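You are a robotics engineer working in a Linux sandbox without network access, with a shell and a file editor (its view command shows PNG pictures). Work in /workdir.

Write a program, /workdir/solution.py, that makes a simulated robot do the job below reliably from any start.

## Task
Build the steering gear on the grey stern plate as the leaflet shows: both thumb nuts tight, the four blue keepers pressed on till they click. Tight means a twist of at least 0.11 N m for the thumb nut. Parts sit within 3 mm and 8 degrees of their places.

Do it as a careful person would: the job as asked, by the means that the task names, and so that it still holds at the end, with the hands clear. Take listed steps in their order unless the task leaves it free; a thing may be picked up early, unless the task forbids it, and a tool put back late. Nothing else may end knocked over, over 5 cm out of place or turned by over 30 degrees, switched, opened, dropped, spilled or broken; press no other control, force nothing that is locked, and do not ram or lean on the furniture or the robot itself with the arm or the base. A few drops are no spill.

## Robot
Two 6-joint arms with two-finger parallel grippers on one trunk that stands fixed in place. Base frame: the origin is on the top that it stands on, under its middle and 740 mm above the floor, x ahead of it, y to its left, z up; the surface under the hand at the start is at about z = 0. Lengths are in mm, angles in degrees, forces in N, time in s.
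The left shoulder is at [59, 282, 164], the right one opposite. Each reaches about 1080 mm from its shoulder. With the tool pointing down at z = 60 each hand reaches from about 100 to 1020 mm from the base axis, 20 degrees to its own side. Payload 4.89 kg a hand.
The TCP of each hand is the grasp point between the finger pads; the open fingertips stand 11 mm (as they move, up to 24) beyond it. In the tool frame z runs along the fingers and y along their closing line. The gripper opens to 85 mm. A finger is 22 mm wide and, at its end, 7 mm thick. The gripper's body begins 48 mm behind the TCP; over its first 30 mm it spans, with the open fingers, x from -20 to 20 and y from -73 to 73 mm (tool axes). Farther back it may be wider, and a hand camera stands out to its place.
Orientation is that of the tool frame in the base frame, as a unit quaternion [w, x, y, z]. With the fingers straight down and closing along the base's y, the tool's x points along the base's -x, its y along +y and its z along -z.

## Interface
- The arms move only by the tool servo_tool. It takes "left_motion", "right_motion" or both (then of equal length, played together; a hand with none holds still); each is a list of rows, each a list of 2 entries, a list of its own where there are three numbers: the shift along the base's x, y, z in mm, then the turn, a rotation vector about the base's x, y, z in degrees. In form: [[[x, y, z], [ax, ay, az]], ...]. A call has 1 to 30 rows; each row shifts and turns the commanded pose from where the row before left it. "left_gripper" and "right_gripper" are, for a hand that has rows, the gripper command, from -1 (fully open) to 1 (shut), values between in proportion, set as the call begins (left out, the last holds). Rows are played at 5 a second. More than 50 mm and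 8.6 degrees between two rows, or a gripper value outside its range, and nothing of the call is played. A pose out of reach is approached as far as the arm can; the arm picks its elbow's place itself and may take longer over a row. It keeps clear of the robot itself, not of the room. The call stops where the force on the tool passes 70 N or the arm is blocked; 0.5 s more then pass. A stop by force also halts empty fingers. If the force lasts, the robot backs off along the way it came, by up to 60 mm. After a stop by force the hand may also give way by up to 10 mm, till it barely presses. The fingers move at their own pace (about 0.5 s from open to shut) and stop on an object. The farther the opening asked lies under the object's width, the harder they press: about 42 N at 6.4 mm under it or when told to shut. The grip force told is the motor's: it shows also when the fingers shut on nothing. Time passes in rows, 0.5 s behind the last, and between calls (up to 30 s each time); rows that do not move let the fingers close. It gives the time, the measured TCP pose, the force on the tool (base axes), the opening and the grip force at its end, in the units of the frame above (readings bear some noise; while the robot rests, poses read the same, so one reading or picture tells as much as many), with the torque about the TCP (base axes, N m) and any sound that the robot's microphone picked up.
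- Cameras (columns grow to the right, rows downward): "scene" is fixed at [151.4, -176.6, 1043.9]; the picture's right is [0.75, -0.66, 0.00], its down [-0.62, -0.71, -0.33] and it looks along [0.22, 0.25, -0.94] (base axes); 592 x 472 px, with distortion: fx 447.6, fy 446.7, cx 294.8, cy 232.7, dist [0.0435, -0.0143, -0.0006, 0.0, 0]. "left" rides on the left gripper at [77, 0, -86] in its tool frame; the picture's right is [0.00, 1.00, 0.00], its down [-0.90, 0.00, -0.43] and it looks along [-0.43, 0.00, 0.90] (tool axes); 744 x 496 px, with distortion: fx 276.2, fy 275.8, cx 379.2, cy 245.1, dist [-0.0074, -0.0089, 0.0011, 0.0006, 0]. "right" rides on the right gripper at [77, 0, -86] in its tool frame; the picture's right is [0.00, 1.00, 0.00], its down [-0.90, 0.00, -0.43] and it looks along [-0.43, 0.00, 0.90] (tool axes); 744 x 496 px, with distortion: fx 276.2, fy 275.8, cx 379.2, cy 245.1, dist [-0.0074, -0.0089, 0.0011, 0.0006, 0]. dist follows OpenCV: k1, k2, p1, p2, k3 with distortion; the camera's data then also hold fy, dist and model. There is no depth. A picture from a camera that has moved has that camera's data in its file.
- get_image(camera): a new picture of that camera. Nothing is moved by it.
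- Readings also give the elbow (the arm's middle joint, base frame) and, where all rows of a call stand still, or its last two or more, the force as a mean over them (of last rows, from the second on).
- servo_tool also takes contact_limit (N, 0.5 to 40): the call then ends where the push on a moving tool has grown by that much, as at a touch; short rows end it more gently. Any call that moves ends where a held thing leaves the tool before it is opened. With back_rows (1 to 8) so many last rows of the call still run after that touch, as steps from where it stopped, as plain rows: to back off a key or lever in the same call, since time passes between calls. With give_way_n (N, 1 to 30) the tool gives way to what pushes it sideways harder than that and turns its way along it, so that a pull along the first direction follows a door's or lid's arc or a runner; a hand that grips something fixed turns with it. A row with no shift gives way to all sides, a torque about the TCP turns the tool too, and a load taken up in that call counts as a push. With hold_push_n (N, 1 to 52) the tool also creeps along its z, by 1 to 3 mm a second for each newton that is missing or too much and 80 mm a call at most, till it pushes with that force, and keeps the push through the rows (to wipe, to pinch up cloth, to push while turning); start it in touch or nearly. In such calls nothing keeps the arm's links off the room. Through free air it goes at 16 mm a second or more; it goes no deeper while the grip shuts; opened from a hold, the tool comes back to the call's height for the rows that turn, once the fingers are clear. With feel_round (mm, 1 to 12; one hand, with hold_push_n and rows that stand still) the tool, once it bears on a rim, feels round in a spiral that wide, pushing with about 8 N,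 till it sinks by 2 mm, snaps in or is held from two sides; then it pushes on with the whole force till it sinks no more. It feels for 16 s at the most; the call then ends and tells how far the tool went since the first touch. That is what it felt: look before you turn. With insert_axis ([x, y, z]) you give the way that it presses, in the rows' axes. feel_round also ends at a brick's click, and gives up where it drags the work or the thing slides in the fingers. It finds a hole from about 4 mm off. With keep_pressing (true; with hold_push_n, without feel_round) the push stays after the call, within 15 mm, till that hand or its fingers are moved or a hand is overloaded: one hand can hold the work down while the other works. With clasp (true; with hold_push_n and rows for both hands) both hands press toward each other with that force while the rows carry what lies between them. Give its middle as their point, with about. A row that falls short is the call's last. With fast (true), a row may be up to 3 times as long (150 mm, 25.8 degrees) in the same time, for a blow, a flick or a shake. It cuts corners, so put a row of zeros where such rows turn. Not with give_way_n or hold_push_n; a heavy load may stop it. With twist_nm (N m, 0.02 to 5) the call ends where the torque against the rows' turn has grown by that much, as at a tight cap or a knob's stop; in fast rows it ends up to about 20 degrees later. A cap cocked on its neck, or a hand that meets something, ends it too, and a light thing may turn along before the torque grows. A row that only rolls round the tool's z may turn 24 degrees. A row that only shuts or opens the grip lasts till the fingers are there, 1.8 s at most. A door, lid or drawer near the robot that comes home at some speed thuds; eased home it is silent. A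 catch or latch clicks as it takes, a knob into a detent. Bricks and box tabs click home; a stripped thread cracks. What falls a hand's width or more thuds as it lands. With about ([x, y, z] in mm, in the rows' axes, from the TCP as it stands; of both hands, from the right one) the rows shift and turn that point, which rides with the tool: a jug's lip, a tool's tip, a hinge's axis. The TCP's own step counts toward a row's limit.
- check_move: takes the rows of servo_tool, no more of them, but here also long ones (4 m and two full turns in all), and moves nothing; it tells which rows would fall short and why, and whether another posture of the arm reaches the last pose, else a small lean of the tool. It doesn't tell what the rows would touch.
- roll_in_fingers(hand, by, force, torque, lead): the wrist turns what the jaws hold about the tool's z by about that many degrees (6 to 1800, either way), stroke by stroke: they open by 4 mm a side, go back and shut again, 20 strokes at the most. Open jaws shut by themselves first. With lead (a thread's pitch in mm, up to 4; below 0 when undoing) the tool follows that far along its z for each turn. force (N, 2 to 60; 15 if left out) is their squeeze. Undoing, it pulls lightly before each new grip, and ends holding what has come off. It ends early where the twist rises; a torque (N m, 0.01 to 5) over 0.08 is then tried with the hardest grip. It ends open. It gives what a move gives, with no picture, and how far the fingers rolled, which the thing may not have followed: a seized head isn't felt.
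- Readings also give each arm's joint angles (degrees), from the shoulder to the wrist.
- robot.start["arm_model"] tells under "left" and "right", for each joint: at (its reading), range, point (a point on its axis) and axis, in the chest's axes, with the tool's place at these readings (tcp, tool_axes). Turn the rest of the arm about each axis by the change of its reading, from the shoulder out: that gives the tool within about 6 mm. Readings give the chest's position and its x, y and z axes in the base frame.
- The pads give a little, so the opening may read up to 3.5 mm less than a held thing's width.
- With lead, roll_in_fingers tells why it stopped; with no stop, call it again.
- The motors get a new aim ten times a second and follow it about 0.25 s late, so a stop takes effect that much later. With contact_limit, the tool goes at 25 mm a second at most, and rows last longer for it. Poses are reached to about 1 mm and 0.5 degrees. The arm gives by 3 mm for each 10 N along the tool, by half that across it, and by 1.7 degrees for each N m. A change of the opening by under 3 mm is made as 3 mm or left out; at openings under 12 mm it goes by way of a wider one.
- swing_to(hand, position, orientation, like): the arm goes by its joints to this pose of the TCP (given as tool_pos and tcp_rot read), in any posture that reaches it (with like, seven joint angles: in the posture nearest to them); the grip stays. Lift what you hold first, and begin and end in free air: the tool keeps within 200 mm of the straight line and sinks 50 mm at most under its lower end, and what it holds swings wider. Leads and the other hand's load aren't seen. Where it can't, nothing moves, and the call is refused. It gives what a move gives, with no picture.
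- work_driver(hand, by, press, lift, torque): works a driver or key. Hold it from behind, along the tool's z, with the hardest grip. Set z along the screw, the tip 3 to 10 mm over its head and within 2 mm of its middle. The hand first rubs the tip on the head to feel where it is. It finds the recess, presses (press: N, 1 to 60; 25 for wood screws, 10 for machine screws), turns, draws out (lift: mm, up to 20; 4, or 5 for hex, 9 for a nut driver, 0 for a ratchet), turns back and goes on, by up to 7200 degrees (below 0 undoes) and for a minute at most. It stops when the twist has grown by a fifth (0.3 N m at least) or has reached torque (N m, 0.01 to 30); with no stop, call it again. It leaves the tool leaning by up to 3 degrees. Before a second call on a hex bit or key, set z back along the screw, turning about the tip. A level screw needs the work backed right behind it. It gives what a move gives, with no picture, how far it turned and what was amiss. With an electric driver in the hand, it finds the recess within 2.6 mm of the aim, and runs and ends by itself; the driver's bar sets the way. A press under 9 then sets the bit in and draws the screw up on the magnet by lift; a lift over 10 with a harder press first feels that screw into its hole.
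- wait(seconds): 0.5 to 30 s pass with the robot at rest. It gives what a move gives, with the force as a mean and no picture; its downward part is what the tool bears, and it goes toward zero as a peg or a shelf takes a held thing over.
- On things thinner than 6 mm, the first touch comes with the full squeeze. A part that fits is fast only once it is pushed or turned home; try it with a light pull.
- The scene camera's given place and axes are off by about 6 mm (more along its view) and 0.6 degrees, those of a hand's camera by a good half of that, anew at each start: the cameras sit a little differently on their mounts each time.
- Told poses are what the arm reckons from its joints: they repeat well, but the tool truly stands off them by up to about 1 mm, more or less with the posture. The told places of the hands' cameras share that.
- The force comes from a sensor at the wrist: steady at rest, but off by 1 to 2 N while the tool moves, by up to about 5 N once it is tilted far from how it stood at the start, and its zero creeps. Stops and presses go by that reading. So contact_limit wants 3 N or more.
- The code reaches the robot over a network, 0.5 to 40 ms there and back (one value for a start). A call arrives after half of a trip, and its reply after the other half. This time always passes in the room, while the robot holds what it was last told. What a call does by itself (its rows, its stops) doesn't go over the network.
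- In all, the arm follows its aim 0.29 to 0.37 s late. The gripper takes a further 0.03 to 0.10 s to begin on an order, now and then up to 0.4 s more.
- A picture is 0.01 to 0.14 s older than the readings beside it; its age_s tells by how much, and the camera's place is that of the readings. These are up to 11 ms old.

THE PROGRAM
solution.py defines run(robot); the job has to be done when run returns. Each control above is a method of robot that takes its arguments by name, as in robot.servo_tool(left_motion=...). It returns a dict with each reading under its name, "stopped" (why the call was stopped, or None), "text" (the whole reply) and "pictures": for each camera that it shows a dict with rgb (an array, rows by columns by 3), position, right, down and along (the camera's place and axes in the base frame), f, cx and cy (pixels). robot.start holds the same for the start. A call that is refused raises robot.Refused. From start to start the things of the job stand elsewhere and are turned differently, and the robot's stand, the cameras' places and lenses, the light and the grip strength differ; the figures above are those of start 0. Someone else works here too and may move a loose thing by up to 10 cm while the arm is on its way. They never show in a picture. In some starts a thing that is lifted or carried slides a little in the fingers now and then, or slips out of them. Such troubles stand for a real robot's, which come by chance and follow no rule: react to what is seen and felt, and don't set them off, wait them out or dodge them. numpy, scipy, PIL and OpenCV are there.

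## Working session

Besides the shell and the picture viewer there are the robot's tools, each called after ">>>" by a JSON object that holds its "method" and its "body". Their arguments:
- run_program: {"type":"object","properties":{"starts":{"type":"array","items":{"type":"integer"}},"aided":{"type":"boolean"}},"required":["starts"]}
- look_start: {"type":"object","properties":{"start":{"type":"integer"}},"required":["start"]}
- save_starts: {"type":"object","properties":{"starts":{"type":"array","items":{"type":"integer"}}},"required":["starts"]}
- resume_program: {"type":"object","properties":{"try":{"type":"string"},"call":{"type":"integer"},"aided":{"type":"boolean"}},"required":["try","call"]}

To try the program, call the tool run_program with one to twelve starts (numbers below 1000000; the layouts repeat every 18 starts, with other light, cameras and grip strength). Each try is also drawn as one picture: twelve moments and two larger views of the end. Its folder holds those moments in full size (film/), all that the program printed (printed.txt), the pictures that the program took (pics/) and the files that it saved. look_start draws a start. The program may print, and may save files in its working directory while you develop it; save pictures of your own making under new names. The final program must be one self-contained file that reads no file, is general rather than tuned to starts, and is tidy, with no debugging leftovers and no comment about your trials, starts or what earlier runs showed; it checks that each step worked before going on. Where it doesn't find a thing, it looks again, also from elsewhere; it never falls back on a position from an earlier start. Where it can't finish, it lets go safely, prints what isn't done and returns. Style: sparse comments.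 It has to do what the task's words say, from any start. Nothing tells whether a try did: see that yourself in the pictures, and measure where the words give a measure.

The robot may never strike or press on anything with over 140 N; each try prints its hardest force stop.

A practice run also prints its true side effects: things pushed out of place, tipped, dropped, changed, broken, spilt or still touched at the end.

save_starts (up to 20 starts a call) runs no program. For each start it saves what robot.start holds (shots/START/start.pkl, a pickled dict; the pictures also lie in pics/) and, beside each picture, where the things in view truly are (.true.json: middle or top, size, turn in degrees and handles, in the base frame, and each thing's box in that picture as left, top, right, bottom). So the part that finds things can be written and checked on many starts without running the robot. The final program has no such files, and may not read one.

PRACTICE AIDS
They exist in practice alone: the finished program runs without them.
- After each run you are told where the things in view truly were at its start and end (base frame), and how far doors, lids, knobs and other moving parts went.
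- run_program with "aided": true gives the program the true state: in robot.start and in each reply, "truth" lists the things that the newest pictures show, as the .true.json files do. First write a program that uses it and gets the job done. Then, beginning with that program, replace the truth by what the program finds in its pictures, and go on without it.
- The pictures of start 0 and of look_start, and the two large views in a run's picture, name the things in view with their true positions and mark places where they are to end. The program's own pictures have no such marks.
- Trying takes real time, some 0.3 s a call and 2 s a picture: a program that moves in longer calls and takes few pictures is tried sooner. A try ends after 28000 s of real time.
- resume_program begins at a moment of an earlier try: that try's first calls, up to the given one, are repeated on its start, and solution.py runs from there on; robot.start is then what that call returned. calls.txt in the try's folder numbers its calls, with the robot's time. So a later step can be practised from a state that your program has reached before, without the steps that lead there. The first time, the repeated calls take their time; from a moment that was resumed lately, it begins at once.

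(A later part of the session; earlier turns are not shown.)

```bash
cd /workdir && sed -n 60,90p src/a_geom.py; cat src/b_shape.py src/c_parts.py src/d_vision.py
```

```text
    return (degrees + period / 2) % period - period / 2


class Pose:
    def __init__(self, p=(0, 0, 0), R=None):
        self.p = np.array(p, float)
        self.R = np.eye(3) if R is None else np.array(R, float)

    def __matmul__(self, other):
        return Pose(self.p + self.R @ other.p, self.R @ other.R)

    def __call__(self, points):
        return np.asarray(points, float) @ self.R.T + self.p

    def local(self, points):
        return (np.asarray(points, float) - self.p) @ self.R

    def inv(self):
        return Pose(-self.p @ self.R, self.R.T)

    def shifted(self, shift):
        return Pose(self.p + shift, self.R)

    def turned(self, R, about=None):
        about = self.p if about is None else np.asarray(about, float)
        return Pose(about + R @ (self.p - about), R @ self.R)

    def gap_to(self, other):
        """Distance and angle to another pose."""
        return np.linalg.norm(other.p - self.p), np.degrees(np.linalg.norm(rotvec(other.R @ self.R.T)))


# ---------------------------------------------------------------- shapes

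def spaced(length, step):
    count = max(2, int(length / step + 0.37))
    return (np.arange(count) + 0.5) / count


class Shape:
    """Boxes (x0, x1, y0, y1, z0, z1) and upright cylinders (x, y, radius, z0, z1).

    Rings (x, y, radius, z, side) are the rims of holes, and lines (start, end, side) further edges,
    seen from above (side 1) or from below (-1).
    """

    def __init__(self, boxes=(), cylinders=(), rings=(), lines=(), step=1.5):
        self.boxes = np.array(boxes, float).reshape(-1, 6)
        self.cylinders = np.array(cylinders, float).reshape(-1, 5)
        self.bores = np.array(list({ring[:3] for ring in rings}), float).reshape(-1, 3)
        self.step = step
        lines = list(lines)
        for box in self.boxes:
            for ends in itertools.combinations(itertools.product(*box.reshape(3, 2)), 2):
                if np.count_nonzero(np.subtract(*ends)) == 1:
                    lines.append((*ends, 0))
        rings = list(rings) + [(x, y, r, z, 0) for x, y, r, *ends in self.cylinders for z in ends]
        points, tangents, sides = [], [], []
        for a, b, side in lines:
            d = np.subtract(b, a)
            t = spaced(np.linalg.norm(d), step)
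            points.append(a + t[:, None] * d)
            tangents.append(np.tile(unit(d), (len(t), 1)))
            sides.append(np.full(len(t), side))
        for x, y, r, z, side in rings:
            t = 2 * np.pi * spaced(max(2 * np.pi * r, 12 * min(step, 4)), step)
            points.append(np.c_[x + r * np.cos(t), y + r * np.sin(t), np.full(len(t), z)])
            tangents.append(np.c_[-np.sin(t), np.cos(t), 0 * t])
            sides.append(np.full(len(t), side))
        points, tangents, sides = np.vstack(points), np.vstack(tangents), np.concatenate(sides)
        keep = (sides != 0) | self.creased(points, tangents)
        self.points, self.tangents, self.sides = points[keep], tangents[keep], sides[keep]
        self.low, self.high = self.points.min(0), self.points.max(0)
        self.middle = (self.low + self.high) / 2
        self.radius = np.linalg.norm(self.points - self.middle, axis=1).max()

    def balls(self):
        """A few balls (x, y, z, radius) that cover the shape."""
        cells = np.floor((self.points - self.low) / 17).astype(int)
        groups = [self.points[(cells == cell).all(1)] for cell in np.unique(cells, axis=0)]
        return np.array([(*(g.min(0) + g.max(0)) / 2, np.linalg.norm(np.ptp(g, axis=0)) / 2 + 2) for g in groups])

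    def creased(self, points, tangents):
        """Which points lie on a true edge rather than on a flat face or inside."""
        first = np.where(np.abs(tangents[:, 2:]) > 0.5, X, Z)
        second = np.cross(tangents, first)
        inside = sum(self.distance(points + 0.2 * (np.cos(a) * first + np.sin(a) * second)) < 0
                     for a in np.radians(np.arange(22.5, 360, 45)))
        return (inside != 4) & (inside < 8)

    def edges(self, eye):
        """Edge points and tangents, with the cylinders' outlines as seen from eye, and which face it."""
        points, tangents = [self.points], [self.tangents]
        for x, y, r, z0, z1 in self.cylinders:
            d = eye[:2] - (x, y)
            spread = np.arccos(min(1.0, r / max(np.hypot(*d), 1e-6)))
            z = z0 + (z1 - z0) * spaced(z1 - z0, self.step)
            for a in np.arctan2(d[1], d[0]) + np.array([-spread, spread]):
                points.append(np.c_[np.full(len(z), x + r * np.cos(a)), np.full(len(z), y + r * np.sin(a)), z])
                tangents.append(np.tile(Z, (len(z), 1)))
        points = np.vstack(points)
        facing = np.ones(len(points), bool)
        facing[:len(self.sides)] = self.sides * (eye[2] - self.points[:, 2]) >= 0
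        return points, np.vstack(tangents), facing

    def spans(self, eye, rays, grow=0.0):
        """For each ray from eye and each solid: where along it the ray enters and leaves."""
        rays = np.where(np.abs(rays) < 1e-9, 1e-9, rays)
        near, far = [], []
        if len(self.boxes):
            a = (self.boxes[:, 0::2] - grow - eye) / rays[:, None]
            b = (self.boxes[:, 1::2] + grow - eye) / rays[:, None]
            near.append(np.minimum(a, b).max(2))
            far.append(np.maximum(a, b).min(2))
        if len(self.cylinders):
            c = self.cylinders
            offset = eye[:2] - c[:, :2]
            square = (rays[:, :2] ** 2).sum(1)[:, None]
            mid = -(rays[:, :2] @ offset.T) / square
            rest = mid ** 2 - ((offset ** 2).sum(1) - (c[:, 2] + grow) ** 2) / square
            half = np.where(rest > 0, np.sqrt(np.abs(rest)), -1.0)
            a, b = (c[:, 3] - grow - eye[2]) / rays[:, 2:], (c[:, 4] + grow - eye[2]) / rays[:, 2:]
            near.append(np.maximum(mid - half, np.minimum(a, b)))
            far.append(np.minimum(mid + half, np.maximum(a, b)))
        return np.hstack(near), np.hstack(far)

    def hides(self, eye, points, grow=-0.05, slack=0.0):
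        rays = points - eye
        near, far = self.spans(eye, rays, grow)
        end = 1 - slack / np.linalg.norm(rays, axis=1, keepdims=True)
        return ((near < far) & (near < end) & (far > 0)).any(1)

    def distance(self, points):
        """Signed distance from points to the shape."""
        best = np.full(len(points), np.inf)
        if len(self.boxes):
            d = np.maximum(self.boxes[:, 0::2] - points[:, None], points[:, None] - self.boxes[:, 1::2])
            best = (np.linalg.norm(np.maximum(d, 0), axis=2) + np.minimum(d.max(2), 0)).min(1)
        if len(self.cylinders):
            c = self.cylinders
            a = np.linalg.norm(points[:, None, :2] - c[:, :2], axis=2) - c[:, 2]
            b = np.maximum(c[:, 3] - points[:, 2:], points[:, 2:] - c[:, 4])
            d = np.hypot(np.maximum(a, 0), np.maximum(b, 0)) + np.minimum(np.maximum(a, b), 0)
            best = np.minimum(best, d.min(1))
        for x, y, radius in self.bores:
            best = np.maximum(best, radius - np.hypot(points[:, 0] - x, points[:, 1] - y))
        return best


class Body:
    """A shape at a pose, with the views that show it there."""

    def __init__(self, shape, pose, name=""):
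        self.shape, self.pose, self.name, self.views = shape, pose, name, []

    @property
    def middle(self):
        return self.pose(self.shape.middle)

    @property
    def points(self):
        return self.pose(self.shape.points)

    def distance(self, points, limit=np.inf):
        """Signed distances of points; those farther off than limit only get a lower bound."""
        local = self.pose.local(points)
        result = np.maximum(self.shape.low - local, local - self.shape.high).max(1)
        near = result < limit
        if near.any():
            result[near] = self.shape.distance(local[near])
        return result

    def clearance(self, other, limit=15.0):
        apart = np.linalg.norm(self.middle - other.middle) - self.shape.radius - other.shape.radius
        if apart > limit:
            return limit
        return min(limit, self.distance(other.points, limit).min(), other.distance(self.points, limit).min())


# ---------------------------------------------------------------- the kit
# The plate's frame lies on the mat between the rudder tubes, with x towards the rounded end.

TUBES = ((0, 50), (0, -50))
STUDS = ((-100, -1), (-100, 81))
ARM_THICK, PIN_TOP = 4.5, 19.0


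def square(half, z, side):
    corners = [(-half, -half, z), (half, -half, z), (half, half, z), (-half, half, z)]
    return [(corners[i - 1], corners[i], side) for i in range(4)]


def tiller_shape(length, pins):
    return Shape([(-length, 0, -5.8, 5.8, 0, ARM_THICK)],
                 [(0, 0, 8, 0, 17.8), (0, 0, 2.9, -32.7, 0)]
                 + [(-x, 0, 2.2, ARM_THICK, 18.6) for x in pins], step=1.2)


def link_shape(half):
    return Shape([(-half, half, -4.5, 4.5, 0, 4.3)], [(x, 0, 7, 0, 4.3) for x in (-half, half)],
                 [(x, 0, 2.8, z, side) for x in (-half, half) for z, side in ((4.3, 1), (0, -1))], step=1.2)


PLATE = Shape(
    [(-129.8, -20, -99.7, 99.7, 0, 12), (-20, 34.6, -45, 59.7, 0, 12), (-20, -5.4, 59.7, 99.7, 0, 12),
     (-118.5, -115.4, 6.5, 73.5, 12, 27.2), (-84.6, -81.5, 6.5, 73.5, 12, 27.2),
     (-118.5, -81.5, 6.5, 9.6, 12, 27.2), (-118.5, -81.5, 70.4, 73.5, 12, 27.2)],
    [(-20, -45, 54.6, 0, 12), (-5.4, 59.7, 40, 0, 12)] + [(*at, 10.85, 12, 53.7) for at in TUBES]
    + [(*at, 5.95, 12, 48) for at in STUDS] + [(*at, 2, 48, 63.5) for at in STUDS],
    [(*at, 6.15, 53, 1) for at in TUBES]
    + [(*at, 2.9, 12.8, 1) for at in ((25, 0), (-45, 90), (-45, -90), (-120, -90))], step=2.5)

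STANDS = Shape(
    [(-125, 55, 135, 225, 0, 3.8), (-125, 55, -235, -138, 0, 3.8)],
    [(35, 180, 7, 3.8, 37.7), (35, -165, 7, 3.8, 37.7), (-105, 155, 2.4, 3.8, 12.5), (-105, 205, 1.7, 3.8, 9.5),
     (-105, -160, 1.7, 3.8, 9.5), (-105, -215, 2.4, 3.8, 12.5)], step=3)
RACK = Shape([(66, 150, 26, 34, 0, 11.9), (66, 150, -34, -26, 0, 11.9), (103, 113, -26, 26, 0, 3.8)], step=2)

# The leaflet's frame lies on the middle of its foot edge, with x up its face and z out of it.
LEAFLET_SLOPE, LEAFLET_FOOT = 60.2, 5.0
LEAFLET_FACE = Shape([(0, 298, -210, 210, -2, 0)],
                     lines=[((7, -202, 0), (7, 202, 0), 1)] + [((7, y, 0), (260, y, 0), 1) for y in (-202, 202)], step=8)
LEAFLET = Shape([(-2, 300, -212, 212, -180, 1.5)], step=8)

# Round the work place, in the plate's frame: the wall with its sill, and the neighbouring kits with their leaflets.
SURROUNDS = [(400, 600, -1300, 1300, 1500), (-400, 400, 345, 1100, 45), (100, 400, 430, 1100, 290),
             (-400, 400, -1300, -670, 70), (160, 400, -1300, -740, 290)]

TRUNK = Shape([(-115, 74, -40, 40, 75, 135)], [(0, 0, 53, 0, 75), (60, 420, 92, 0, 60), (60, -420, 92, 0, 60)], step=6)

SHAPES = {
    "servo": Shape([(-14.6, 14.6, -29.9, 29.9, 0, 46.3), (-11, 11, -48, 48, 36, 39.1),
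                    (-3, 3, -17, -11, 52, 63.5)], [(0, -14, 10, 46.3, 51.7)],
                   [(0, y, 3, z, side) for y in (-41, 41) for z, side in ((39.1, 1), (36, -1))]),
    "nut": Shape([], [(0, 0, 5.8, 0, 9.5), (0, 0, 11, 9.5, 22)],
                 [(0, 0, 2.2, 22, 1), (0, 0, 2.2, 0, -1)], step=1),
    "bush": Shape([], [(0, 0, 5.9, 0.3, 18.4), (0, 0, 9.5, 18.4, 27.7)],
                  [(0, 0, 3.2, 27.2, 1), (0, 0, 3.2, 0.3, -1)], step=1),
    "red tiller": tiller_shape(47, (40,)),
    "green tiller": tiller_shape(77, (40, 70)),
    "horn": Shape([(-8.05, 8.05, -8.05, 8.05, 0, 14), (8, 37, -6, 6, 0, ARM_THICK)],
                  [(30, 0, 2.35, ARM_THICK, 19)], lines=square(3.15, 14, 1) + square(3.15, 0, -1), step=1),
    "tie bar": link_shape(50),
    "drag link": link_shape(38),
    "keeper": Shape([], [(0, 0, 6.85, 0.2, 12.7)], [(0, 0, 2.8, 0.2, -1)], step=1),
}
KIT = {"drag link": 1, "tie bar": 1, "red tiller": 1, "green tiller": 1, "servo": 1, "bush": 2, "keeper": 4, "horn": 1, "nut": 2}
ROUND, LINKS, TILLERS = ("nut", "bush", "keeper"), ("tie bar", "drag link"), ("red tiller", "green tiller")
SWINGING = (*TILLERS, "horn")


# ---------------------------------------------------------------- the gripper

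CAMERA_CASE = Shape([(38, 100, -14, 14, -126, -100), (66, 96, -14, 14, -100, -84)], step=7)


def tip_reach(gap):
    """How far the fingertips stand beyond the TCP at an opening."""
    return np.sqrt(57.15 ** 2 - (gap / 2 - 5) ** 2) - 32.9


@functools.lru_cache(maxsize=None)
def gripper_shapes(gap):
    """The fingers, the rest of the hand, and its camera."""
    def both(half_width, inner, outer, z0, z1):
        return [(-half_width, half_width, inner, outer, z0, z1), (-half_width, half_width, -outer, -inner, z0, z1)]

    h, tip = gap / 2, tip_reach(gap)
    fingers = Shape(both(11, h, h + 7.5, tip - 38, tip) + both(8, h + 7.5, h + 13.5, tip - 38, tip - 6), step=2)
    links = both(12, h, h + 25, tip - 44, tip - 37)
    for back in (56, 68, 80, 92, 104):
        outer = np.interp(back, (54, 90), (h + 32, max(68, h + 31)))
        links += both(20, max(0.0, h * (110 - back) / 70 - 8), outer, tip - back, tip - back + 12)
    hand = Shape(links + [(-20, 20, -40, 40, -104, -48), (-55, -34, -19, 19, -121, -82)], [(0, 0, 38, -200, -103)],
                 step=7)
    return fingers, hand, CAMERA_CASE


def gripper_at(pose, gap):
    return [Body(shape, pose, "gripper") for shape in gripper_shapes(round(gap * 2) / 2)]


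# ---------------------------------------------------------------- pictures and edge fitting

def nudge(step):
    return Pose(step[:3], spin(step[3:]))


def spreads(*values):
    """Information matrix for spreads of three shifts (mm) and three turns (degrees)."""
    values = np.array(values, float)
    values[3:] = np.radians(values[3:])
    return np.diag(values ** -2)


def spreads_in(frame, *values):
    axes = np.kron(np.eye(2), frame)
    return axes @ spreads(*values) @ axes.T


ARM_SCATTER = spreads(0.4, 0.4, 0.4, 0.1, 0.1, 0.1)
MOUNT_SCATTER = spreads(3, 3, 5, 0.4, 0.4, 0.4)


def in_sight(eye, points, bodies, balls):
    """Which points neither the bodies nor the balls hide from the eye."""
    lengths = np.linalg.norm(points - eye, axis=1, keepdims=True)
    rays = (points - eye) / lengths

    def through(centres, radii):
        along = np.clip(rays @ (centres - eye).T, 0, lengths)
        return ((centres - eye) ** 2).sum(1) - 2 * along * (rays @ (centres - eye).T) + along ** 2 < radii ** 2

    seen = ~through(balls[:, :3], balls[:, 3]).any(1)
    bodies = list(bodies)
    if bodies:
        near = through(np.array([b.middle for b in bodies]), np.array([b.shape.radius + 1 for b in bodies]))
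        for body, test in zip(bodies, near.T):
            test = test & seen
            if test.any():
                grow, slack = (0.6, 0.3) if body.name == "gripper" else (-0.1, 0.6)
                seen[test] = ~body.shape.hides(body.pose.local(eye), body.pose.local(points[test]), grow, slack)
    return seen


class Mount:
    """How a hand's camera truly sits, how it shows the plate's grey, and how far its arm's reckoning is off."""

    def __init__(self):
        self.error = np.zeros(6)
        self.bias = np.zeros(3)
        self.grey = np.full(3, 170.0, np.float32)


class View:
    """A picture with its camera; blockers and balls are the robot's own parts that may show in it."""

    def __init__(self, picture, mount, blockers=(), balls=()):
        u, _, vt = np.linalg.svd(np.array([picture["right"], picture["down"], picture["along"]], float).T)
        self.told = Pose(picture["position"], u @ vt)
        self.mount, self.own = mount, np.zeros(6)
        self.blockers, self.balls = list(blockers), np.reshape(balls, (-1, 4))
        self.focus = np.array([picture["f"], picture.get("fy", picture["f"])], float)
        self.centre = np.array([picture["cx"], picture["cy"]], float)
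        self.dist = np.array(picture.get("dist", np.zeros(5)), float)
        self.rgb = np.asarray(picture["rgb"], np.uint8)
        self.size = np.array(self.rgb.shape[1::-1])
        smooth = self.smooth()
        self.noise = max(0.8, float(np.median(np.linalg.norm(smooth[::3, 1:] - smooth[::3, :-1], axis=2))))

    @functools.lru_cache(maxsize=10)
    def smooth(self):
        return cv2.GaussianBlur(self.rgb.astype(np.float32), (0, 0), 0.6)

    @property
    def pose(self):
        return (self.told @ nudge(self.mount.error + self.own)).shifted(self.mount.bias)

    def pixels(self, local):
        depth = np.maximum(local[..., 2], 1.0)
        x, y = local[..., 0] / depth, local[..., 1] / depth
        k1, k2, p1, p2, k3 = self.dist
        r = np.minimum(x * x + y * y, 3.0)
        grow = 1 + r * (k1 + r * (k2 + r * k3))
        bent = np.stack([x * grow + 2 * p1 * x * y + p2 * (r + 2 * x * x),
                         y * grow + p1 * (r + 2 * y * y) + 2 * p2 * x * y], -1)
        return bent * self.focus + self.centre

    def project(self, points):
        return self.pixels(self.pose.local(points))

    def rays(self, pixels):
        matrix = np.array([[self.focus[0], 0, self.centre[0]], [0, self.focus[1], self.centre[1]], [0, 0, 1]])
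        flat = cv2.undistortPoints(np.asarray(pixels, float).reshape(-1, 1, 2), matrix, self.dist)[:, 0]
        return unit(np.c_[flat, np.ones(len(flat))] @ self.pose.R.T)

    def on_level(self, pixels, z):
        rays, eye = self.rays(pixels), self.pose.p
        return eye + rays * ((z - eye[2]) / np.minimum(rays[:, 2:], -1e-3))

    def scale(self, point):
        """Pixels to the millimetre at a point."""
        return self.focus[0] / max(self.pose.local(point)[2], 1.0)

    def shows(self, points, others=(), border=4):
        """Which points lie in the picture, unhidden by the robot and by the other bodies."""
        points = np.reshape(points, (-1, 3))
        pose = self.pose
        local = pose.local(points)
        uv = self.pixels(local)
        seen = (local[:, 2] > 20) & (uv > border).all(1) & (uv < self.size - 1 - border).all(1)
        seen[seen] = in_sight(pose.p, points[seen], itertools.chain(self.blockers, others), self.balls)
        return seen

    def depths(self, bodies, step=3):
        """For every few pixels: how far off and how high the first known thing is, and which (-1 table, -2 robot)."""
        grid = np.stack(np.meshgrid(*[np.arange(step // 2, n + step // 2, step) for n in self.size]), -1)
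        rays, eye = self.rays(grid), self.pose.p
        depth, which = eye[2] / np.maximum(-rays[:, 2], 1e-3), np.full(len(rays), -1)
        for i, body in list(enumerate(bodies)) + [(-2, body) for body in self.blockers]:
            to = body.middle - eye
            along = np.maximum(rays @ to, 0)
            test = np.flatnonzero(to @ to - along ** 2 < (body.shape.radius + 3) ** 2)
            near, far = body.shape.spans(body.pose.local(eye), rays[test] @ body.pose.R, 1.5)
            hit = np.where((near < far) & (far > 0), near, np.inf).min(1)
            first = hit < depth[test]
            depth[test[first]], which[test[first]] = hit[first], i
        for *centre, radius in self.balls:
            to = centre - eye
            hit = (rays @ to > 0) & (to @ to - (rays @ to) ** 2 < (radius + 8) ** 2)
            depth[hit], which[hit] = 0, -2
        return [values.reshape(grid.shape[:2]) for values in (depth, eye[2] + depth * rays[:, 2], which)]

    def outline(self, body, others=()):
        """A body's visible edge points, their pixels and their normals in the picture."""
        eye = body.pose.local(self.pose.p)
        points, tangents, seen = body.shape.edges(eye)
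        seen[seen] = ~body.shape.hides(eye, points[seen])
        points, tangents = body.pose(points[seen]), tangents[seen] @ body.pose.R.T
        seen = self.shows(points, others) & (np.abs((unit(points - self.pose.p) * tangents).sum(1)) < 0.97)
        points, tangents = points[seen], tangents[seen]
        uv = self.project(points)
        along = self.project(points + 0.05 * tangents) - uv
        return points, uv, unit(along[:, ::-1] * (1, -1))

    def edges_near(self, image, uv, normals, reach):
        """Offsets and strengths (0 to 1) of the edges that cross each point's normal."""
        steps = np.arange(-reach - 1, reach + 1.01, 0.5)
        profile = 0
        for side in (-1, 0, 1):
            at = (uv + side * normals[:, ::-1] * (1, -1))[:, None] + steps[:, None] * normals[:, None]
            at = at.astype(np.float32)
            profile = profile + cv2.remap(image, at[..., 0], at[..., 1], cv2.INTER_CUBIC,
                                          borderMode=cv2.BORDER_REPLICATE) / 3
        slope = np.linalg.norm(profile[:, 2:] - profile[:, :-2], axis=2)
        before, peak, after = slope[:, :-2], slope[:, 1:-1], slope[:, 2:]
        offsets = steps[2:-2] + 0.25 * (before - after) / np.minimum(before - 2 * peak + after, -1e-6)
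        strength = np.maximum(peak / self.noise - 1.5, 0)
        is_peak = (peak >= before) & (peak > after)
        return np.where(is_peak, offsets, 0), np.where(is_peak, strength / (strength + 4), 0)


def fit(views, loose, fixed=(), others=(), reach=6.0, mounts=False, cameras=True):
    """Moves bodies, and the cameras a little, till the bodies' edges lie on edges in the pictures.

    loose pairs each body that may move with the information matrix of its present pose. Fixed bodies
    steady the cameras; others only hide things. With mounts, the cameras' mounts are found too.
    """
    bodies = [body for body, _ in loose] + list(fixed)
    starts = [(body.middle, body.pose.R) for body, _ in loose]
    shared = list({id(view.mount): view.mount for view in views}.values()) if mounts else []
    first_view = len(loose) + len(shared)
    prior = linalg.block_diag(*[info for _, info in loose], *[MOUNT_SCATTER] * len(shared),
                              *[ARM_SCATTER * (1 if cameras else 1e4)] * len(views))
    images = [view.smooth() for view in views]
    for span in np.geomspace(reach, 2.0, max(2, round(1.5 + 1.6 * np.log(reach / 2)))):
        slopes, offsets, strengths = [], [], []
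        for (i, view), (j, body) in itertools.product(enumerate(views), enumerate(bodies)):
            points, uv, normals = view.outline(body, [b for b in itertools.chain(bodies, others) if b is not body])
            if len(points) < 3:
                continue
            pose = view.pose
            local = pose.local(points)
            pull = np.c_[normals, -(normals * local[:, :2]).sum(1) / local[:, 2]] * view.focus[0] / local[:, 2:]
            slope = np.zeros((len(points), len(prior) // 6, 6))
            slope[:, first_view + i] = -np.c_[pull, np.cross(local, pull)]
            if mounts:
                slope[:, len(loose) + shared.index(view.mount)] = slope[:, first_view + i]
            if j < len(loose):
                pull = pull @ pose.R.T
                slope[:, j] = np.c_[pull, np.cross(points - body.middle, pull)]
            found = view.edges_near(images[i], uv, normals, span)
            slopes.append(slope.reshape(len(points), -1))
            offsets.append(found[0])
            strengths.append(found[1])
        if not slopes:
            return
        slope, offsets, strengths = np.vstack(slopes), np.vstack(offsets), np.vstack(strengths) ** 2
        moved = np.concatenate([np.r_[body.middle - p, rotvec(body.pose.R @ R.T)]
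                                for (body, _), (p, R) in zip(loose, starts)]
                               + [mount.error for mount in shared] + [view.own * cameras for view in views])
        step = np.zeros(len(prior))
        for width in np.geomspace(span / 2, max(span / 4.5, 0.55), 5):
            near = strengths * np.exp(-0.5 * ((offsets - (slope @ step)[:, None]) / width) ** 2)
            total = near.sum(1) + 1e-9
            weight = total / (total + 0.15) / (0.6 + 0.5 * width ** 2)
            aim = (near * offsets).sum(1) / total
            step = np.linalg.solve(slope.T @ (slope * weight[:, None]) + prior, slope.T @ (weight * aim) - prior @ moved)
        step = step.reshape(-1, 6)
        for (body, _), move in zip(loose, step):
            body.pose = body.pose.turned(spin(move[3:]), body.middle).shifted(move[:3])
        for mount, move in zip(shared, step[len(loose):]):
            mount.error += move
        for view, move in zip(views, step[first_view:]):
            view.own += move * cameras


def agreement(views, body, others=(), slack=0.8):
    """How well a body's edges show in the pictures (0 to 1), and how many edge points were in view."""
    scores = [np.zeros(0)]
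    for view in views:
        _, uv, normals = view.outline(body, [b for b in others if b is not body])
        if len(uv):
            offsets, strengths = view.edges_near(view.smooth(), uv, normals, 2.5)
            scores.append((np.minimum(1, 2 * strengths) * np.exp(-0.5 * (offsets / slack) ** 2)).max(1))
    scores = np.concatenate(scores)
    return (scores.mean() if len(scores) else 0.0), len(scores)
```

```bash
cd /workdir && cat src/g_find.py; sed -n 1,112p src/i_grasp.py
```

```text
# ---------------------------------------------------------------- finding the fixtures

def greenness(rgb):
    rgb = np.asarray(rgb, np.float32)
    return (rgb[..., 1] - (rgb[..., 0] + rgb[..., 2]) / 2) / (rgb.sum(-1) + 30)


def sample(image, uv):
    uv = np.clip(np.round(uv).astype(int), 0, np.array(image.shape[1::-1]) - 1)
    return image[uv[..., 1], uv[..., 0]]


def mean_map(views, images, points):
    """The mean over the views of what their images hold at points; 0 where none shows them."""
    total, count = np.zeros(len(points)), np.zeros(len(points))
    for (view, image), i in itertools.product(zip(views, images), range(0, len(points), 10000)):
        some = slice(i, i + 10000)
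        seen = view.shows(points[some])
        total[some] += seen * sample(image, view.project(points[some]))
        count[some] += seen
    return total / np.maximum(count, 1)


def guess_plate(views):
    """The plate's pose, from the grey patches that it and its stands make on the green mat."""
    cell, half = 4.0, 68
    grid = np.stack(np.meshgrid(np.arange(-150, 850, cell), np.arange(-650, 650, cell), [8.0], indexing="ij"), -1)[:, :, 0]
    grey = [np.clip((0.08 - greenness(view.smooth())) * 25, -1, 1) for view in views]
    plan = mean_map(views, grey, grid.reshape(-1, 3)).reshape(grid.shape[:2]).astype(np.float32)
    patch = np.stack(np.meshgrid(*[np.arange(-half, half + 1) * cell] * 2, [2.0], indexing="ij"), -1).reshape(-1, 3)
    found = []
    for yaw in range(0, 360, 6):
        local = patch @ rot(Z, yaw)
        apart = np.minimum(*[Body(shape, Pose()).distance(local, 30) for shape in (PLATE, STANDS)])
        pattern = np.select([apart < 0, apart < 28], [1 / np.sum(apart < 0), -1 / np.sum((apart >= 0) & (apart < 28))])
        match = cv2.matchTemplate(plan, pattern.reshape(2 * half + 1, -1).astype(np.float32), cv2.TM_CCORR)
        i, j = np.unravel_index(match.argmax(), match.shape)
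        found.append((match[i, j], Pose(grid[i + half, j + half] * (1, 1, 0), rot(Z, yaw))))
    return max(found, key=lambda pair: pair[0])[1]


def guess_leaflet(views, plate):
    """The leaflet's pose: the sloping white face beyond the plate."""
    face = np.array([(x, y, 0) for x in (6, 40, 100) for y in np.linspace(-203, 203, 15)])
    beside = np.array([(x, y, 0) for x in (6, 40, 100) for y in (-220, 220)] * 3
                      + [(-7, y, 9) for y in np.linspace(-203, 203, 15)])
    white = []
    for view in views:
        level = np.median(sample(view.smooth(), view.project(plate([(-50, y, 12) for y in range(-80, 0, 4)]))))
        white.append(np.clip(2 * view.smooth().min(2) / max(level, 60) - 1, 0, 1))

    def best(xs, ys, yaws):
        poses = [Pose((x, y, LEAFLET_FOOT), rot(Z, yaw) @ rot(Y, -LEAFLET_SLOPE)) for x in xs for y in ys for yaw in yaws]
        shade = mean_map(views, white, np.vstack([pose(np.vstack([face, beside])) for pose in poses])).reshape(len(poses), -1)
        return poses[np.argmax(shade[:, :len(face)].mean(1) - shade[:, len(face):].mean(1))]

    ahead = heading(plate.R[:, 0])
    pose = best(plate.p[0] + np.arange(120, 400, 10), plate.p[1] + np.arange(-300, 300, 15), ahead + np.arange(-12, 13, 4))
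    return best(pose.p[0] + np.arange(-12, 13, 3), pose.p[1] + np.arange(-16, 17, 4), heading(pose.R[:, 0]) + np.arange(-4, 5))


def plate_grey(views, plate):
    points = plate.pose([(x, y, 12.2) for x in range(-70, -15, 10) for y in range(-80, 81, 10)])
    return np.median(np.vstack([sample(view.smooth(), view.project(points))[view.shows(points, [plate])]
                                for view in views]), axis=0).astype(np.float32)


# ---------------------------------------------------------------- finding the parts

VOXEL = 3.0
GREY_KINDS = ("servo", "horn", "nut")
SURE = 0.66
SERVO_TIPPED = [rot(Z, yaw) @ rot(X, tip) for tip in (63, -63, 142, -157) for yaw in (0, 180)]
ANYHOW, SEATED = spreads(4, 4, 4, 10, 10, 10), spreads(0.2, 0.2, 1, 0.3, 0.3, 10)


def colour_masks(view, behind):
    """For each kind of part: the pixels that speak for it, and those that say nothing.

    behind names, for every third pixel, the known thing that would show there without the part.
    """
    def showing(*names):
        return np.kron(np.isin(behind, names), np.ones((3, 3), bool))[:view.size[1], :view.size[0]]

    def tint(low, high, least, darkest=0.12):
        return ((hue - low) % 360 < high - low) & (rich > least) & (light > darkest)

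    hue, rich, light = cv2.split(cv2.cvtColor(view.smooth() / view.mount.grey, cv2.COLOR_RGB2HSV))
    masks = {"red tiller": tint(-15, 14, 0.45), "green tiller": tint(112, 143, 0.52, 0.08),
             "drag link": tint(16, 35, 0.45), "tie bar": tint(43, 64, 0.45, 0.6),
             "keeper": tint(208, 245, 0.3, 0.25), "bush": tint(33, 46, 0.45) | tint(33, 108, 0.5) & (light < 0.9)}
    masks = {kind: (mask, showing(kind)) for kind, mask in masks.items()}
    table, grey = showing("table"), rich < 0.23
    paler, darker = np.zeros((2, *table.shape), bool)
    for name in ("plate", "stands"):
        flat = cv2.erode(showing(name).astype(np.float32), np.ones((5, 5)))
        usual = cv2.blur(light * flat, (61, 61)) / (cv2.blur(flat, (61, 61)) + 1e-6)
        paler |= (flat > 0) & (light > 1.2 * usual)
        darker |= (flat > 0) & (light < 0.7 * usual)
    warm = tint(10, 60, 0.045, 0.3) & showing("plate", "stands")
    dark = (light < 0.75) & (grey | tint(190, 260, 0, 0)) | (light < 0.1)
    masks["servo"] = dark & (table | darker), dark
    masks["horn"] = grey & (light > 0.6) & (table | paler | warm), grey & ~table
    masks["nut"] = grey & (table | paler | warm), ~table
    return masks


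def ballot(view, known, kinds):
    """How far off the known things are in a view, and for each kind its pixels' votes: 0 for, 1 unsure, 2 against."""
    depth, height, which = view.depths(known)
    behind = np.array([body.name for body in known] + ["robot", "table"])[which]
    for name, level in (("plate", 13.5), ("stands", 5.3)):
        behind[(behind == name) & (np.abs(height - level) > 1)] = "post"
    masks, votes = colour_masks(view, behind), []
    for kind in kinds:
        mask, mute = masks[kind]
        mask = mask & ~mute if kind not in GREY_KINDS else cv2.erode(mask.astype(np.uint8), np.ones((3, 3)))
        hit = cv2.dilate(mask.astype(np.uint8), np.ones((5, 5) if kind in GREY_KINDS else (3, 3))) > 0
        votes.append(np.select([hit, mute], [0, 1], 2).astype(np.uint8))
    return depth, np.array(votes)


def clouds(views, known, kinds, low, high):
    """For each kind, the points between two corners that most views show in its colour."""
    xs, ys, zs = [np.arange(a, b, VOXEL) for a, b in zip(low, high)]
    ballots = [ballot(view, known, kinds) for view in views]
    found = {kind: [] for kind in kinds}
    for slab in np.array_split(xs, 1 + len(xs) // 12):
        points = np.stack(np.meshgrid(slab, ys, zs, indexing="ij"), -1).reshape(-1, 3)
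        alive = np.arange(len(points))
        yes, no = np.zeros((2, len(kinds), len(points)), np.float32)
        for view, (depth, votes) in zip(views, ballots):
            local = view.pose.local(points[alive]).astype(np.float32)
            uv = np.round(view.pixels(local)).astype(int)
            inside = np.flatnonzero((local[:, 2] > 40) & (uv >= 0).all(1) & (uv < view.size).all(1))
            distance = np.linalg.norm(local[inside], axis=1)
            visible = distance < depth[uv[inside, 1] // 3, uv[inside, 0] // 3] + 1
            at, (u, v) = alive[inside[visible]], uv[inside[visible]].T
            weight, vote = np.minimum(1.0, 330 / distance[visible]) ** 2, votes[:, v, u]
            yes[:, at] += weight * (vote == 0)
            no[:, at] += weight * np.float32([0, 0.3, 1])[vote]
            alive = alive[(no[:, alive] < 2.5 + yes[:, alive]).any(0)]
        for kind, solid in zip(kinds, (yes > min(1.6, 0.45 * len(views))) & (no < 0.4 * yes)):
            found[kind].append(points[solid])
    return {kind: np.vstack(points) for kind, points in found.items()}


def clumps(cloud, known, margin):
    """The cloud's separate clumps outside the known things."""
    for body in known:
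        cloud = cloud[body.distance(cloud, 6) > max(margin, 3 * (body.name == "leaflet"))]
    if len(cloud) < 8:
        return []
    cells = tuple(np.round((cloud - cloud.min(0)) / VOXEL).astype(int).T)
    solid = np.zeros(np.max(cells, axis=1) + 1, bool)
    solid[cells] = True
    labels = ndimage.label(solid, np.ones((3, 3, 3)))[0][cells]
    return [cloud[labels == label] for label in np.unique(labels) if np.sum(labels == label) >= 8]


@functools.lru_cache(maxsize=None)
def coloured_core(kind):
    """Points that fill the part, without its pins and stock."""
    shape = SHAPES[kind]
    points = np.stack(np.meshgrid(*[np.arange(a + 0.7, b, 1.5) for a, b in zip(shape.low, shape.high)]), -1).reshape(-1, 3)
    thick = Shape(shape.boxes, shape.cylinders[shape.cylinders[:, 2] > 4], step=10)
    return points[thick.distance(points) < 0.8]


def long_axis(points):
    return np.linalg.eigh(np.cov(points.T))[1][:, -1]


def resting(shape, R, spot):
    """The pose of a shape that lies on the table, turned like this, with its middle over a spot."""
    return Pose(spot - R @ shape.middle * (1, 1, 0) - Z * (shape.points @ R[2]).min(), R)


def servo_guesses(clump, near, rests):
    """The poses, resting in one of these ways, in which the servo fills a clump best."""
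    shape, core, tree = SHAPES["servo"], coloured_core("servo")[::131], cKDTree(clump)
    shifts = np.array(list(itertools.product(range(-24, 25, 4), range(-24, 25, 4), (0,))))
    middle, poses = clump.mean(0) * (1, 1, 0), []
    levels = (0, 12) if any(body.name in ("plate", "rack") and body.distance(clump).min() < 8 for body in near) else (0,)
    for level, rest in itertools.product(levels, rests):
        found = []
        for yaw in range(0, 180, 10):
            pose = resting(shape, rot(Z, yaw) @ rest, middle + Z * level)
            gaps = np.minimum(tree.query(pose(core) + shifts[:, None], distance_upper_bound=9)[0], 9).mean(1)
            found.append((gaps.min(), pose.shifted(shifts[gaps.argmin()])))
        for _, pose in sorted(found, key=lambda pair: pair[0])[:2]:
            poses += [pose, pose.turned(rot(Z, 180), pose(Z * 23))]
    return poses


def guesses(kind, clump, near):
    """The poses that a part may have in a clump of its colour."""
    core = coloured_core(kind)
    if kind == "servo":
        return servo_guesses(clump, near, [rot(Y, roll) for roll in (0, 90, -90)])
    if kind in ROUND:
        turns = [between(Z, axis) for axis in [Z, -Z] + [rot(Z, yaw) @ (1, 0, 0.1) for yaw in range(0, 360, 30)]]
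    else:
        boxy = kind == "horn"
        axis = long_axis(clump * (1, 1, not boxy))
        own = X if boxy else long_axis(core)
        rolls = range(0, 360, 90) if boxy else (0, 45, 90, 135) if kind in LINKS else range(0, 360, 30)
        level = [rot(Z, heading(sign * axis)) @ between(own, (1, 0, sign * axis[2] / np.hypot(*axis[:2]))) for sign in (1, -1)]
        turns = [rot(axis, roll) @ R for roll in rolls for R in level[:1 if kind in LINKS else 2]]
    poses = []
    frame = rot(Z, heading(long_axis(clump)))
    for R in turns:
        turned = core @ R.T
        spans = [np.percentile(points @ frame, (2, 98), axis=0).mean(0) for points in (clump, turned)]
        body = Body(SHAPES[kind], Pose(frame @ (spans[0] - spans[1]), R))
        drop = headroom(body, near)
        poses.append(body.pose.shifted(-Z * (drop if abs(drop) < 14 else 0)))
    return poses


def headroom(body, near):
    """How far a body would fall; below zero where it is sunk in."""
    points = body.points
    drops = [points[:, 2].min()]
    for thing in near:
        lifts = np.arange(-15, 6.0)
        free = [thing.distance(points[::3] + Z * lift, 1).min() > -1.5 for lift in lifts]
        if free[-1] and not all(free):
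            drops.append(-lifts[np.flatnonzero(np.logical_not(free))[-1]] - 2)
    return min(drops)


def fitness(body, views, near):
    """How well a body shows in the views where it is, and rests on something there (0 to 1)."""
    score, count = agreement(views, body, near, slack=1.0)
    gaps = [max(body.clearance(thing), 0 if thing.name in ("trunk", "leaflet") else -15) for thing in near]
    gap = min([body.points[:, 2].min(), *gaps])
    return score * min(1, count / 60) / (1 + 0.12 * max(0, abs(gap) - 2))


def best_views(views, body, others, count):
    """The views that show a body best, from directions that differ."""
    marks = body.points[::max(1, len(body.points) // 25)]
    merit = np.array([view.shows(marks, others).mean() * min(view.scale(body.middle), 2.0) for view in views])
    sights = unit([view.pose.p - body.middle for view in views])
    chosen = []
    while len(chosen) < count and merit.max(initial=0) > 0.1:
        chosen.append(views[merit.argmax()])
        merit *= np.clip(np.linalg.norm(sights - sights[merit.argmax()], axis=1) / 0.6, 0, 1)
    return chosen


def refit(body, views, near, reach, spread=ANYHOW):
    fit(views, [(body, spread)], others=near, reach=reach, cameras=False)
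    return body


def settle(bodies, views, near):
    """The best of these guesses once they are fitted to the views, and its fitness."""
    def ranked(bodies):
        return sorted(((body, fitness(body, views, near)) for body in bodies), key=lambda pair: -pair[1])

    leaders = [body for body, _ in ranked(refit(body, views, near, 14 if body.name == "servo" else 6) for body in bodies)[:3]]
    best, score = leaders[0], 0.0
    for _ in range(3):
        ways = np.vstack([best.pose.R.T, -best.pose.R.T])
        leaders += [Body(best.shape, best.pose.shifted(4 * way), best.name) for way in ways]
        before, (best, score) = score, ranked(refit(body, views, near, 4) for body in leaders)[0]
        if score > SURE or score < max(0.35, before + 0.02):
            break
        leaders = [best]
    return best, score


def identify(kind, clump, views, known):
    """The part that fits a clump best, and how surely it is one (0 to 1)."""
    near = [body for body in known if body.distance(clump.mean(0)[None])[0] < 110]
    bodies = [Body(SHAPES[kind], pose, kind) for pose in guesses(kind, clump, near)]
    views = best_views(views, bodies[0], near, 4)
    if len(views) < 2:
        return bodies[0], 0.0
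    body, score = settle(bodies, views, near)
    if kind == "servo" and 0.25 < score < SURE:
        tipped = [Body(body.shape, pose, kind) for pose in servo_guesses(clump, near, SERVO_TIPPED)[::2]]
        body, score = settle([body] + tipped, views, near)
    if kind == "servo" and score > 0.45:
        body, score = settle([body, Body(body.shape, body.pose @ Pose(R=rot(Z, 180)), kind)], views, near)
    return body, score * min(1.0, 1.6 * np.mean(body.distance(clump) < 6))


def find_parts(views, known, wanted, low, high):
    """The wanted parts (kind: how many) that show between two corners, each with its sureness."""
    found = []
    cloud = clouds(views, known, list(wanted), low, high)
    for kind in sorted(wanted, key=list(KIT).index):
        size = len(coloured_core(kind)) / 8 * 1.5 + 60
        for _ in range(wanted[kind]):
            things = known + [body for body, _ in found]
            best = None, 0.45
            candidates = clumps(cloud[kind], things, 3.5 if kind in GREY_KINDS else 0)
            for clump in sorted(candidates, key=lambda clump: abs(np.log(len(clump) / size)))[:6]:
                if best[1] < SURE and 0.08 < len(clump) / size < 6:
                    best = max(best, identify(kind, clump, views, things), key=lambda pair: pair[1])
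            if best[0]:
                found.append(best)
                cloud[kind] = cloud[kind][best[0].distance(cloud[kind], 8) > 5]
    return found


# ---------------------------------------------------------------- grasps

ALL_ROUND = tuple(range(0, 360, 15))
ROUNDABOUT = [rot(Z, yaw) for yaw in ALL_ROUND]
ACROSS, ALONG, FLAT = ROUNDABOUT[::12], ROUNDABOUT[6::12], [rot(X, 90), rot(X, -90)]
# Where the pads may lie: a middle, axes whose y is the closing line, half the length and height, the width, and a drawback.
HANDLES = {
    "servo": [((0, 0, 33), ALONG, 20, 12, 29.5, 0), ((0, 0, 18), ACROSS, 14, 16, 60, 0), ((0, 13, 23.2), FLAT, 14, 15, 46.3, 0)],
    "nut": [((0, 0, 17), ROUNDABOUT, 0, 5, 22, 0), ((0, 0, 4.7), ROUNDABOUT, 0, 4.7, 11.8, 0), ((0, 0, 11), FLAT, 4, 4, 22, 0.1)],
    "bush": [((0, 0, 24), ROUNDABOUT, 0, 3.7, 19, 0), ((0, 0, 9.3), ROUNDABOUT, 0, 9, 12, 0), ((0, 0, 14), FLAT, 4, 4, 27.5, 0.1)],
    "keeper": [((0, 0, z), ROUNDABOUT, 0, 4, 14, 0) for z in (8.6, 4.4)] + [((0, 0, 6.45), FLAT, 4, 4, 12.7, 0.1)],
    "horn": [((0, 0, 8), ACROSS + ALONG, 8, 6, 16.2, 0), ((0, 0, 7), FLAT, 6, 6, 14, 0.1)],
    **{kind: [((0, 0, 8.9), ROUNDABOUT, 0, 8.9, 16, 0), ((0, 0, -12), ALONG, 0, 8, 6, 0.3), ((-x, 0, 2.2), FLAT, 20, 5.8, 4.5, 0.3)]
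       for kind, x in zip(TILLERS, (24, 34))},
    **{kind: [((0, 0, 2.15), ACROSS, 28, 2.15, 9, 0), ((0, 0, 2.15), FLAT, 28, 4.5, 4.3, 0.3)]
       + [((x, 0, 2.15), ROUNDABOUT, 0, 2.15, 14, 1.1) for x in (-half, half)] for kind, half in zip(LINKS, (50, 38))},
}
PLAY = 4.5
# How a part is best laid down to be gripped anew, and how else.
RESTS = {
    "servo": ([np.eye(3)], [rot(Y, 90), rot(Y, -90)]), "horn": ([np.eye(3)], FLAT),
    **{kind: ([np.eye(3)], [rot(Y, 90) @ turn for turn in ROUNDABOUT[::2]]) for kind in ROUND},
    **{kind: ([np.eye(3)], []) for kind in LINKS}, **{kind: (FLAT, []) for kind in TILLERS},
}


@functools.lru_cache(maxsize=None)
def grasps(kind):
    """The ways to hold a part: the tool's axes and a width, with places for the fingertips and how well each holds."""
    table = []
    for centre, frames, half, height, width, drawback in HANDLES[kind]:
        patch = np.array([(x, 0, z) for x in np.arange(-half, half + 1, 2) for z in np.linspace(-height, height, 15)])
        for frame, lean in itertools.product(frames, range(-180, 180, 10)):
            R = frame @ rot(Y, lean) @ DOWN
            face = patch @ rot(Y, lean) @ DOWN
            x, y, z = ((SHAPES[kind].points - centre) @ R).T
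            out = np.abs(y) - width / 2
            tips, holds = [], []
            past = face[:, 2].max() + 1 + 3 * abs(np.sin(np.radians(lean))) * (half == 0)
            for side in np.linspace(-1, 1, 11) * max(10, half - 3):
                deepest, safe = [min(past, face[:, 2].min() + 22,
                                     *z[(out > 0.3) & (out < PLAY + 8.5) & (np.abs(x - side) < 11 + margin)] - 1.2,
                                     *z[(out > 0.3) & (out < PLAY + 14.3) & (np.abs(x - side) < 8 + margin)] + 5)
                                 for margin in (1.1, 2.4)]
                depths = deepest - np.arange(0, 8, 0.5 if kind in LINKS else 1)
                inside = np.minimum(11 - np.abs(face[:, 0] - side), depths[:, None] - face[:, 2])
                bites = np.clip(inside / 2 + 0.25, 0, 1).sum(1) * height / 7.5 / min(half + 1, 7)
                loss = abs(side) * (0.003 if half > 10 else 0.012) + drawback + 0.08 * (depths > safe + 1)
                loss += 0.015 * np.minimum(past - depths, 3) * (half == 0)
                tips += [centre + R @ (side, 0, depth) for depth in depths[bites > 2.5]]
                holds += list((1.3 * bites / (bites + 3) - loss)[bites > 2.5])
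            if tips:
                order = np.argsort(holds)[::-1]
                table.append((R, width, np.array(tips)[order], np.array(holds)[order]))
    return table


def squared(part):
    """The part, with its frame put the way that suits its handles where its symmetry leaves a choice."""
    z = part.pose.R[:, 2]
    if part.name in LINKS and z[2] < 0:
        part.pose = part.pose @ Pose((0, 0, 4.3), rot(X, 180))
    if part.name in ROUND and abs(z[2]) < 0.97:
        y = unit(np.cross(z, Z))
        part.pose = Pose(part.pose.p, np.array([np.cross(y, z), y, z]).T)
    return part


@functools.lru_cache(maxsize=None)
def finger_sweep(width):
    """The space that the fingers sweep as they shut on a width."""
    boxes, tip = [], tip_reach(width)
    for half, outer, end in ((11, 7.5, tip), (8, 13.5, tip - 6)):
        boxes += [(-half, half, *sorted((side * width / 2, side * (width / 2 + PLAY + outer))), tip - 38, end)
                  for side in (1, -1)]
    return Shape(boxes, step=3)


def leeway(body, things, limit):
    near = [thing for thing in things if thing.distance(body.middle[None], 0)[0] < body.shape.radius + limit]
    return min([limit, body.points[:, 2].min() + 1] + [body.clearance(thing, limit) for thing in near])


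def finger_room(tool, width, things):
    return leeway(Body(finger_sweep(width), tool), things, 3.0)


def hand_room(tool, width, things):
    """The hand's least clearance at a grasp and on its way there."""
    bodies = gripper_at(tool, width + 2 * PLAY)[1:]
    for back in (30, 60, 90):
        bodies += gripper_at(backed(tool, back), width + 2 * PLAY)
    return min(leeway(body, things, 20.0) for body in bodies)


class Plan:
    """An arm, its tool's pose in the part's frame, the width that it grips, and the part's pose to come."""

    def __init__(self, arm, tool, width, goal, score):
        self.arm, self.tool, self.width, self.goal, self.score = arm, tool, width, goal, score
        self.opening = width + 2 * PLAY


class Planner(Survey):
    """Chooses an arm and a grasp that serve both where a part lies and where it is to go."""

    def __init__(self, robot):
        super().__init__(robot)
        self.spurned, self.costs = [], {}
```

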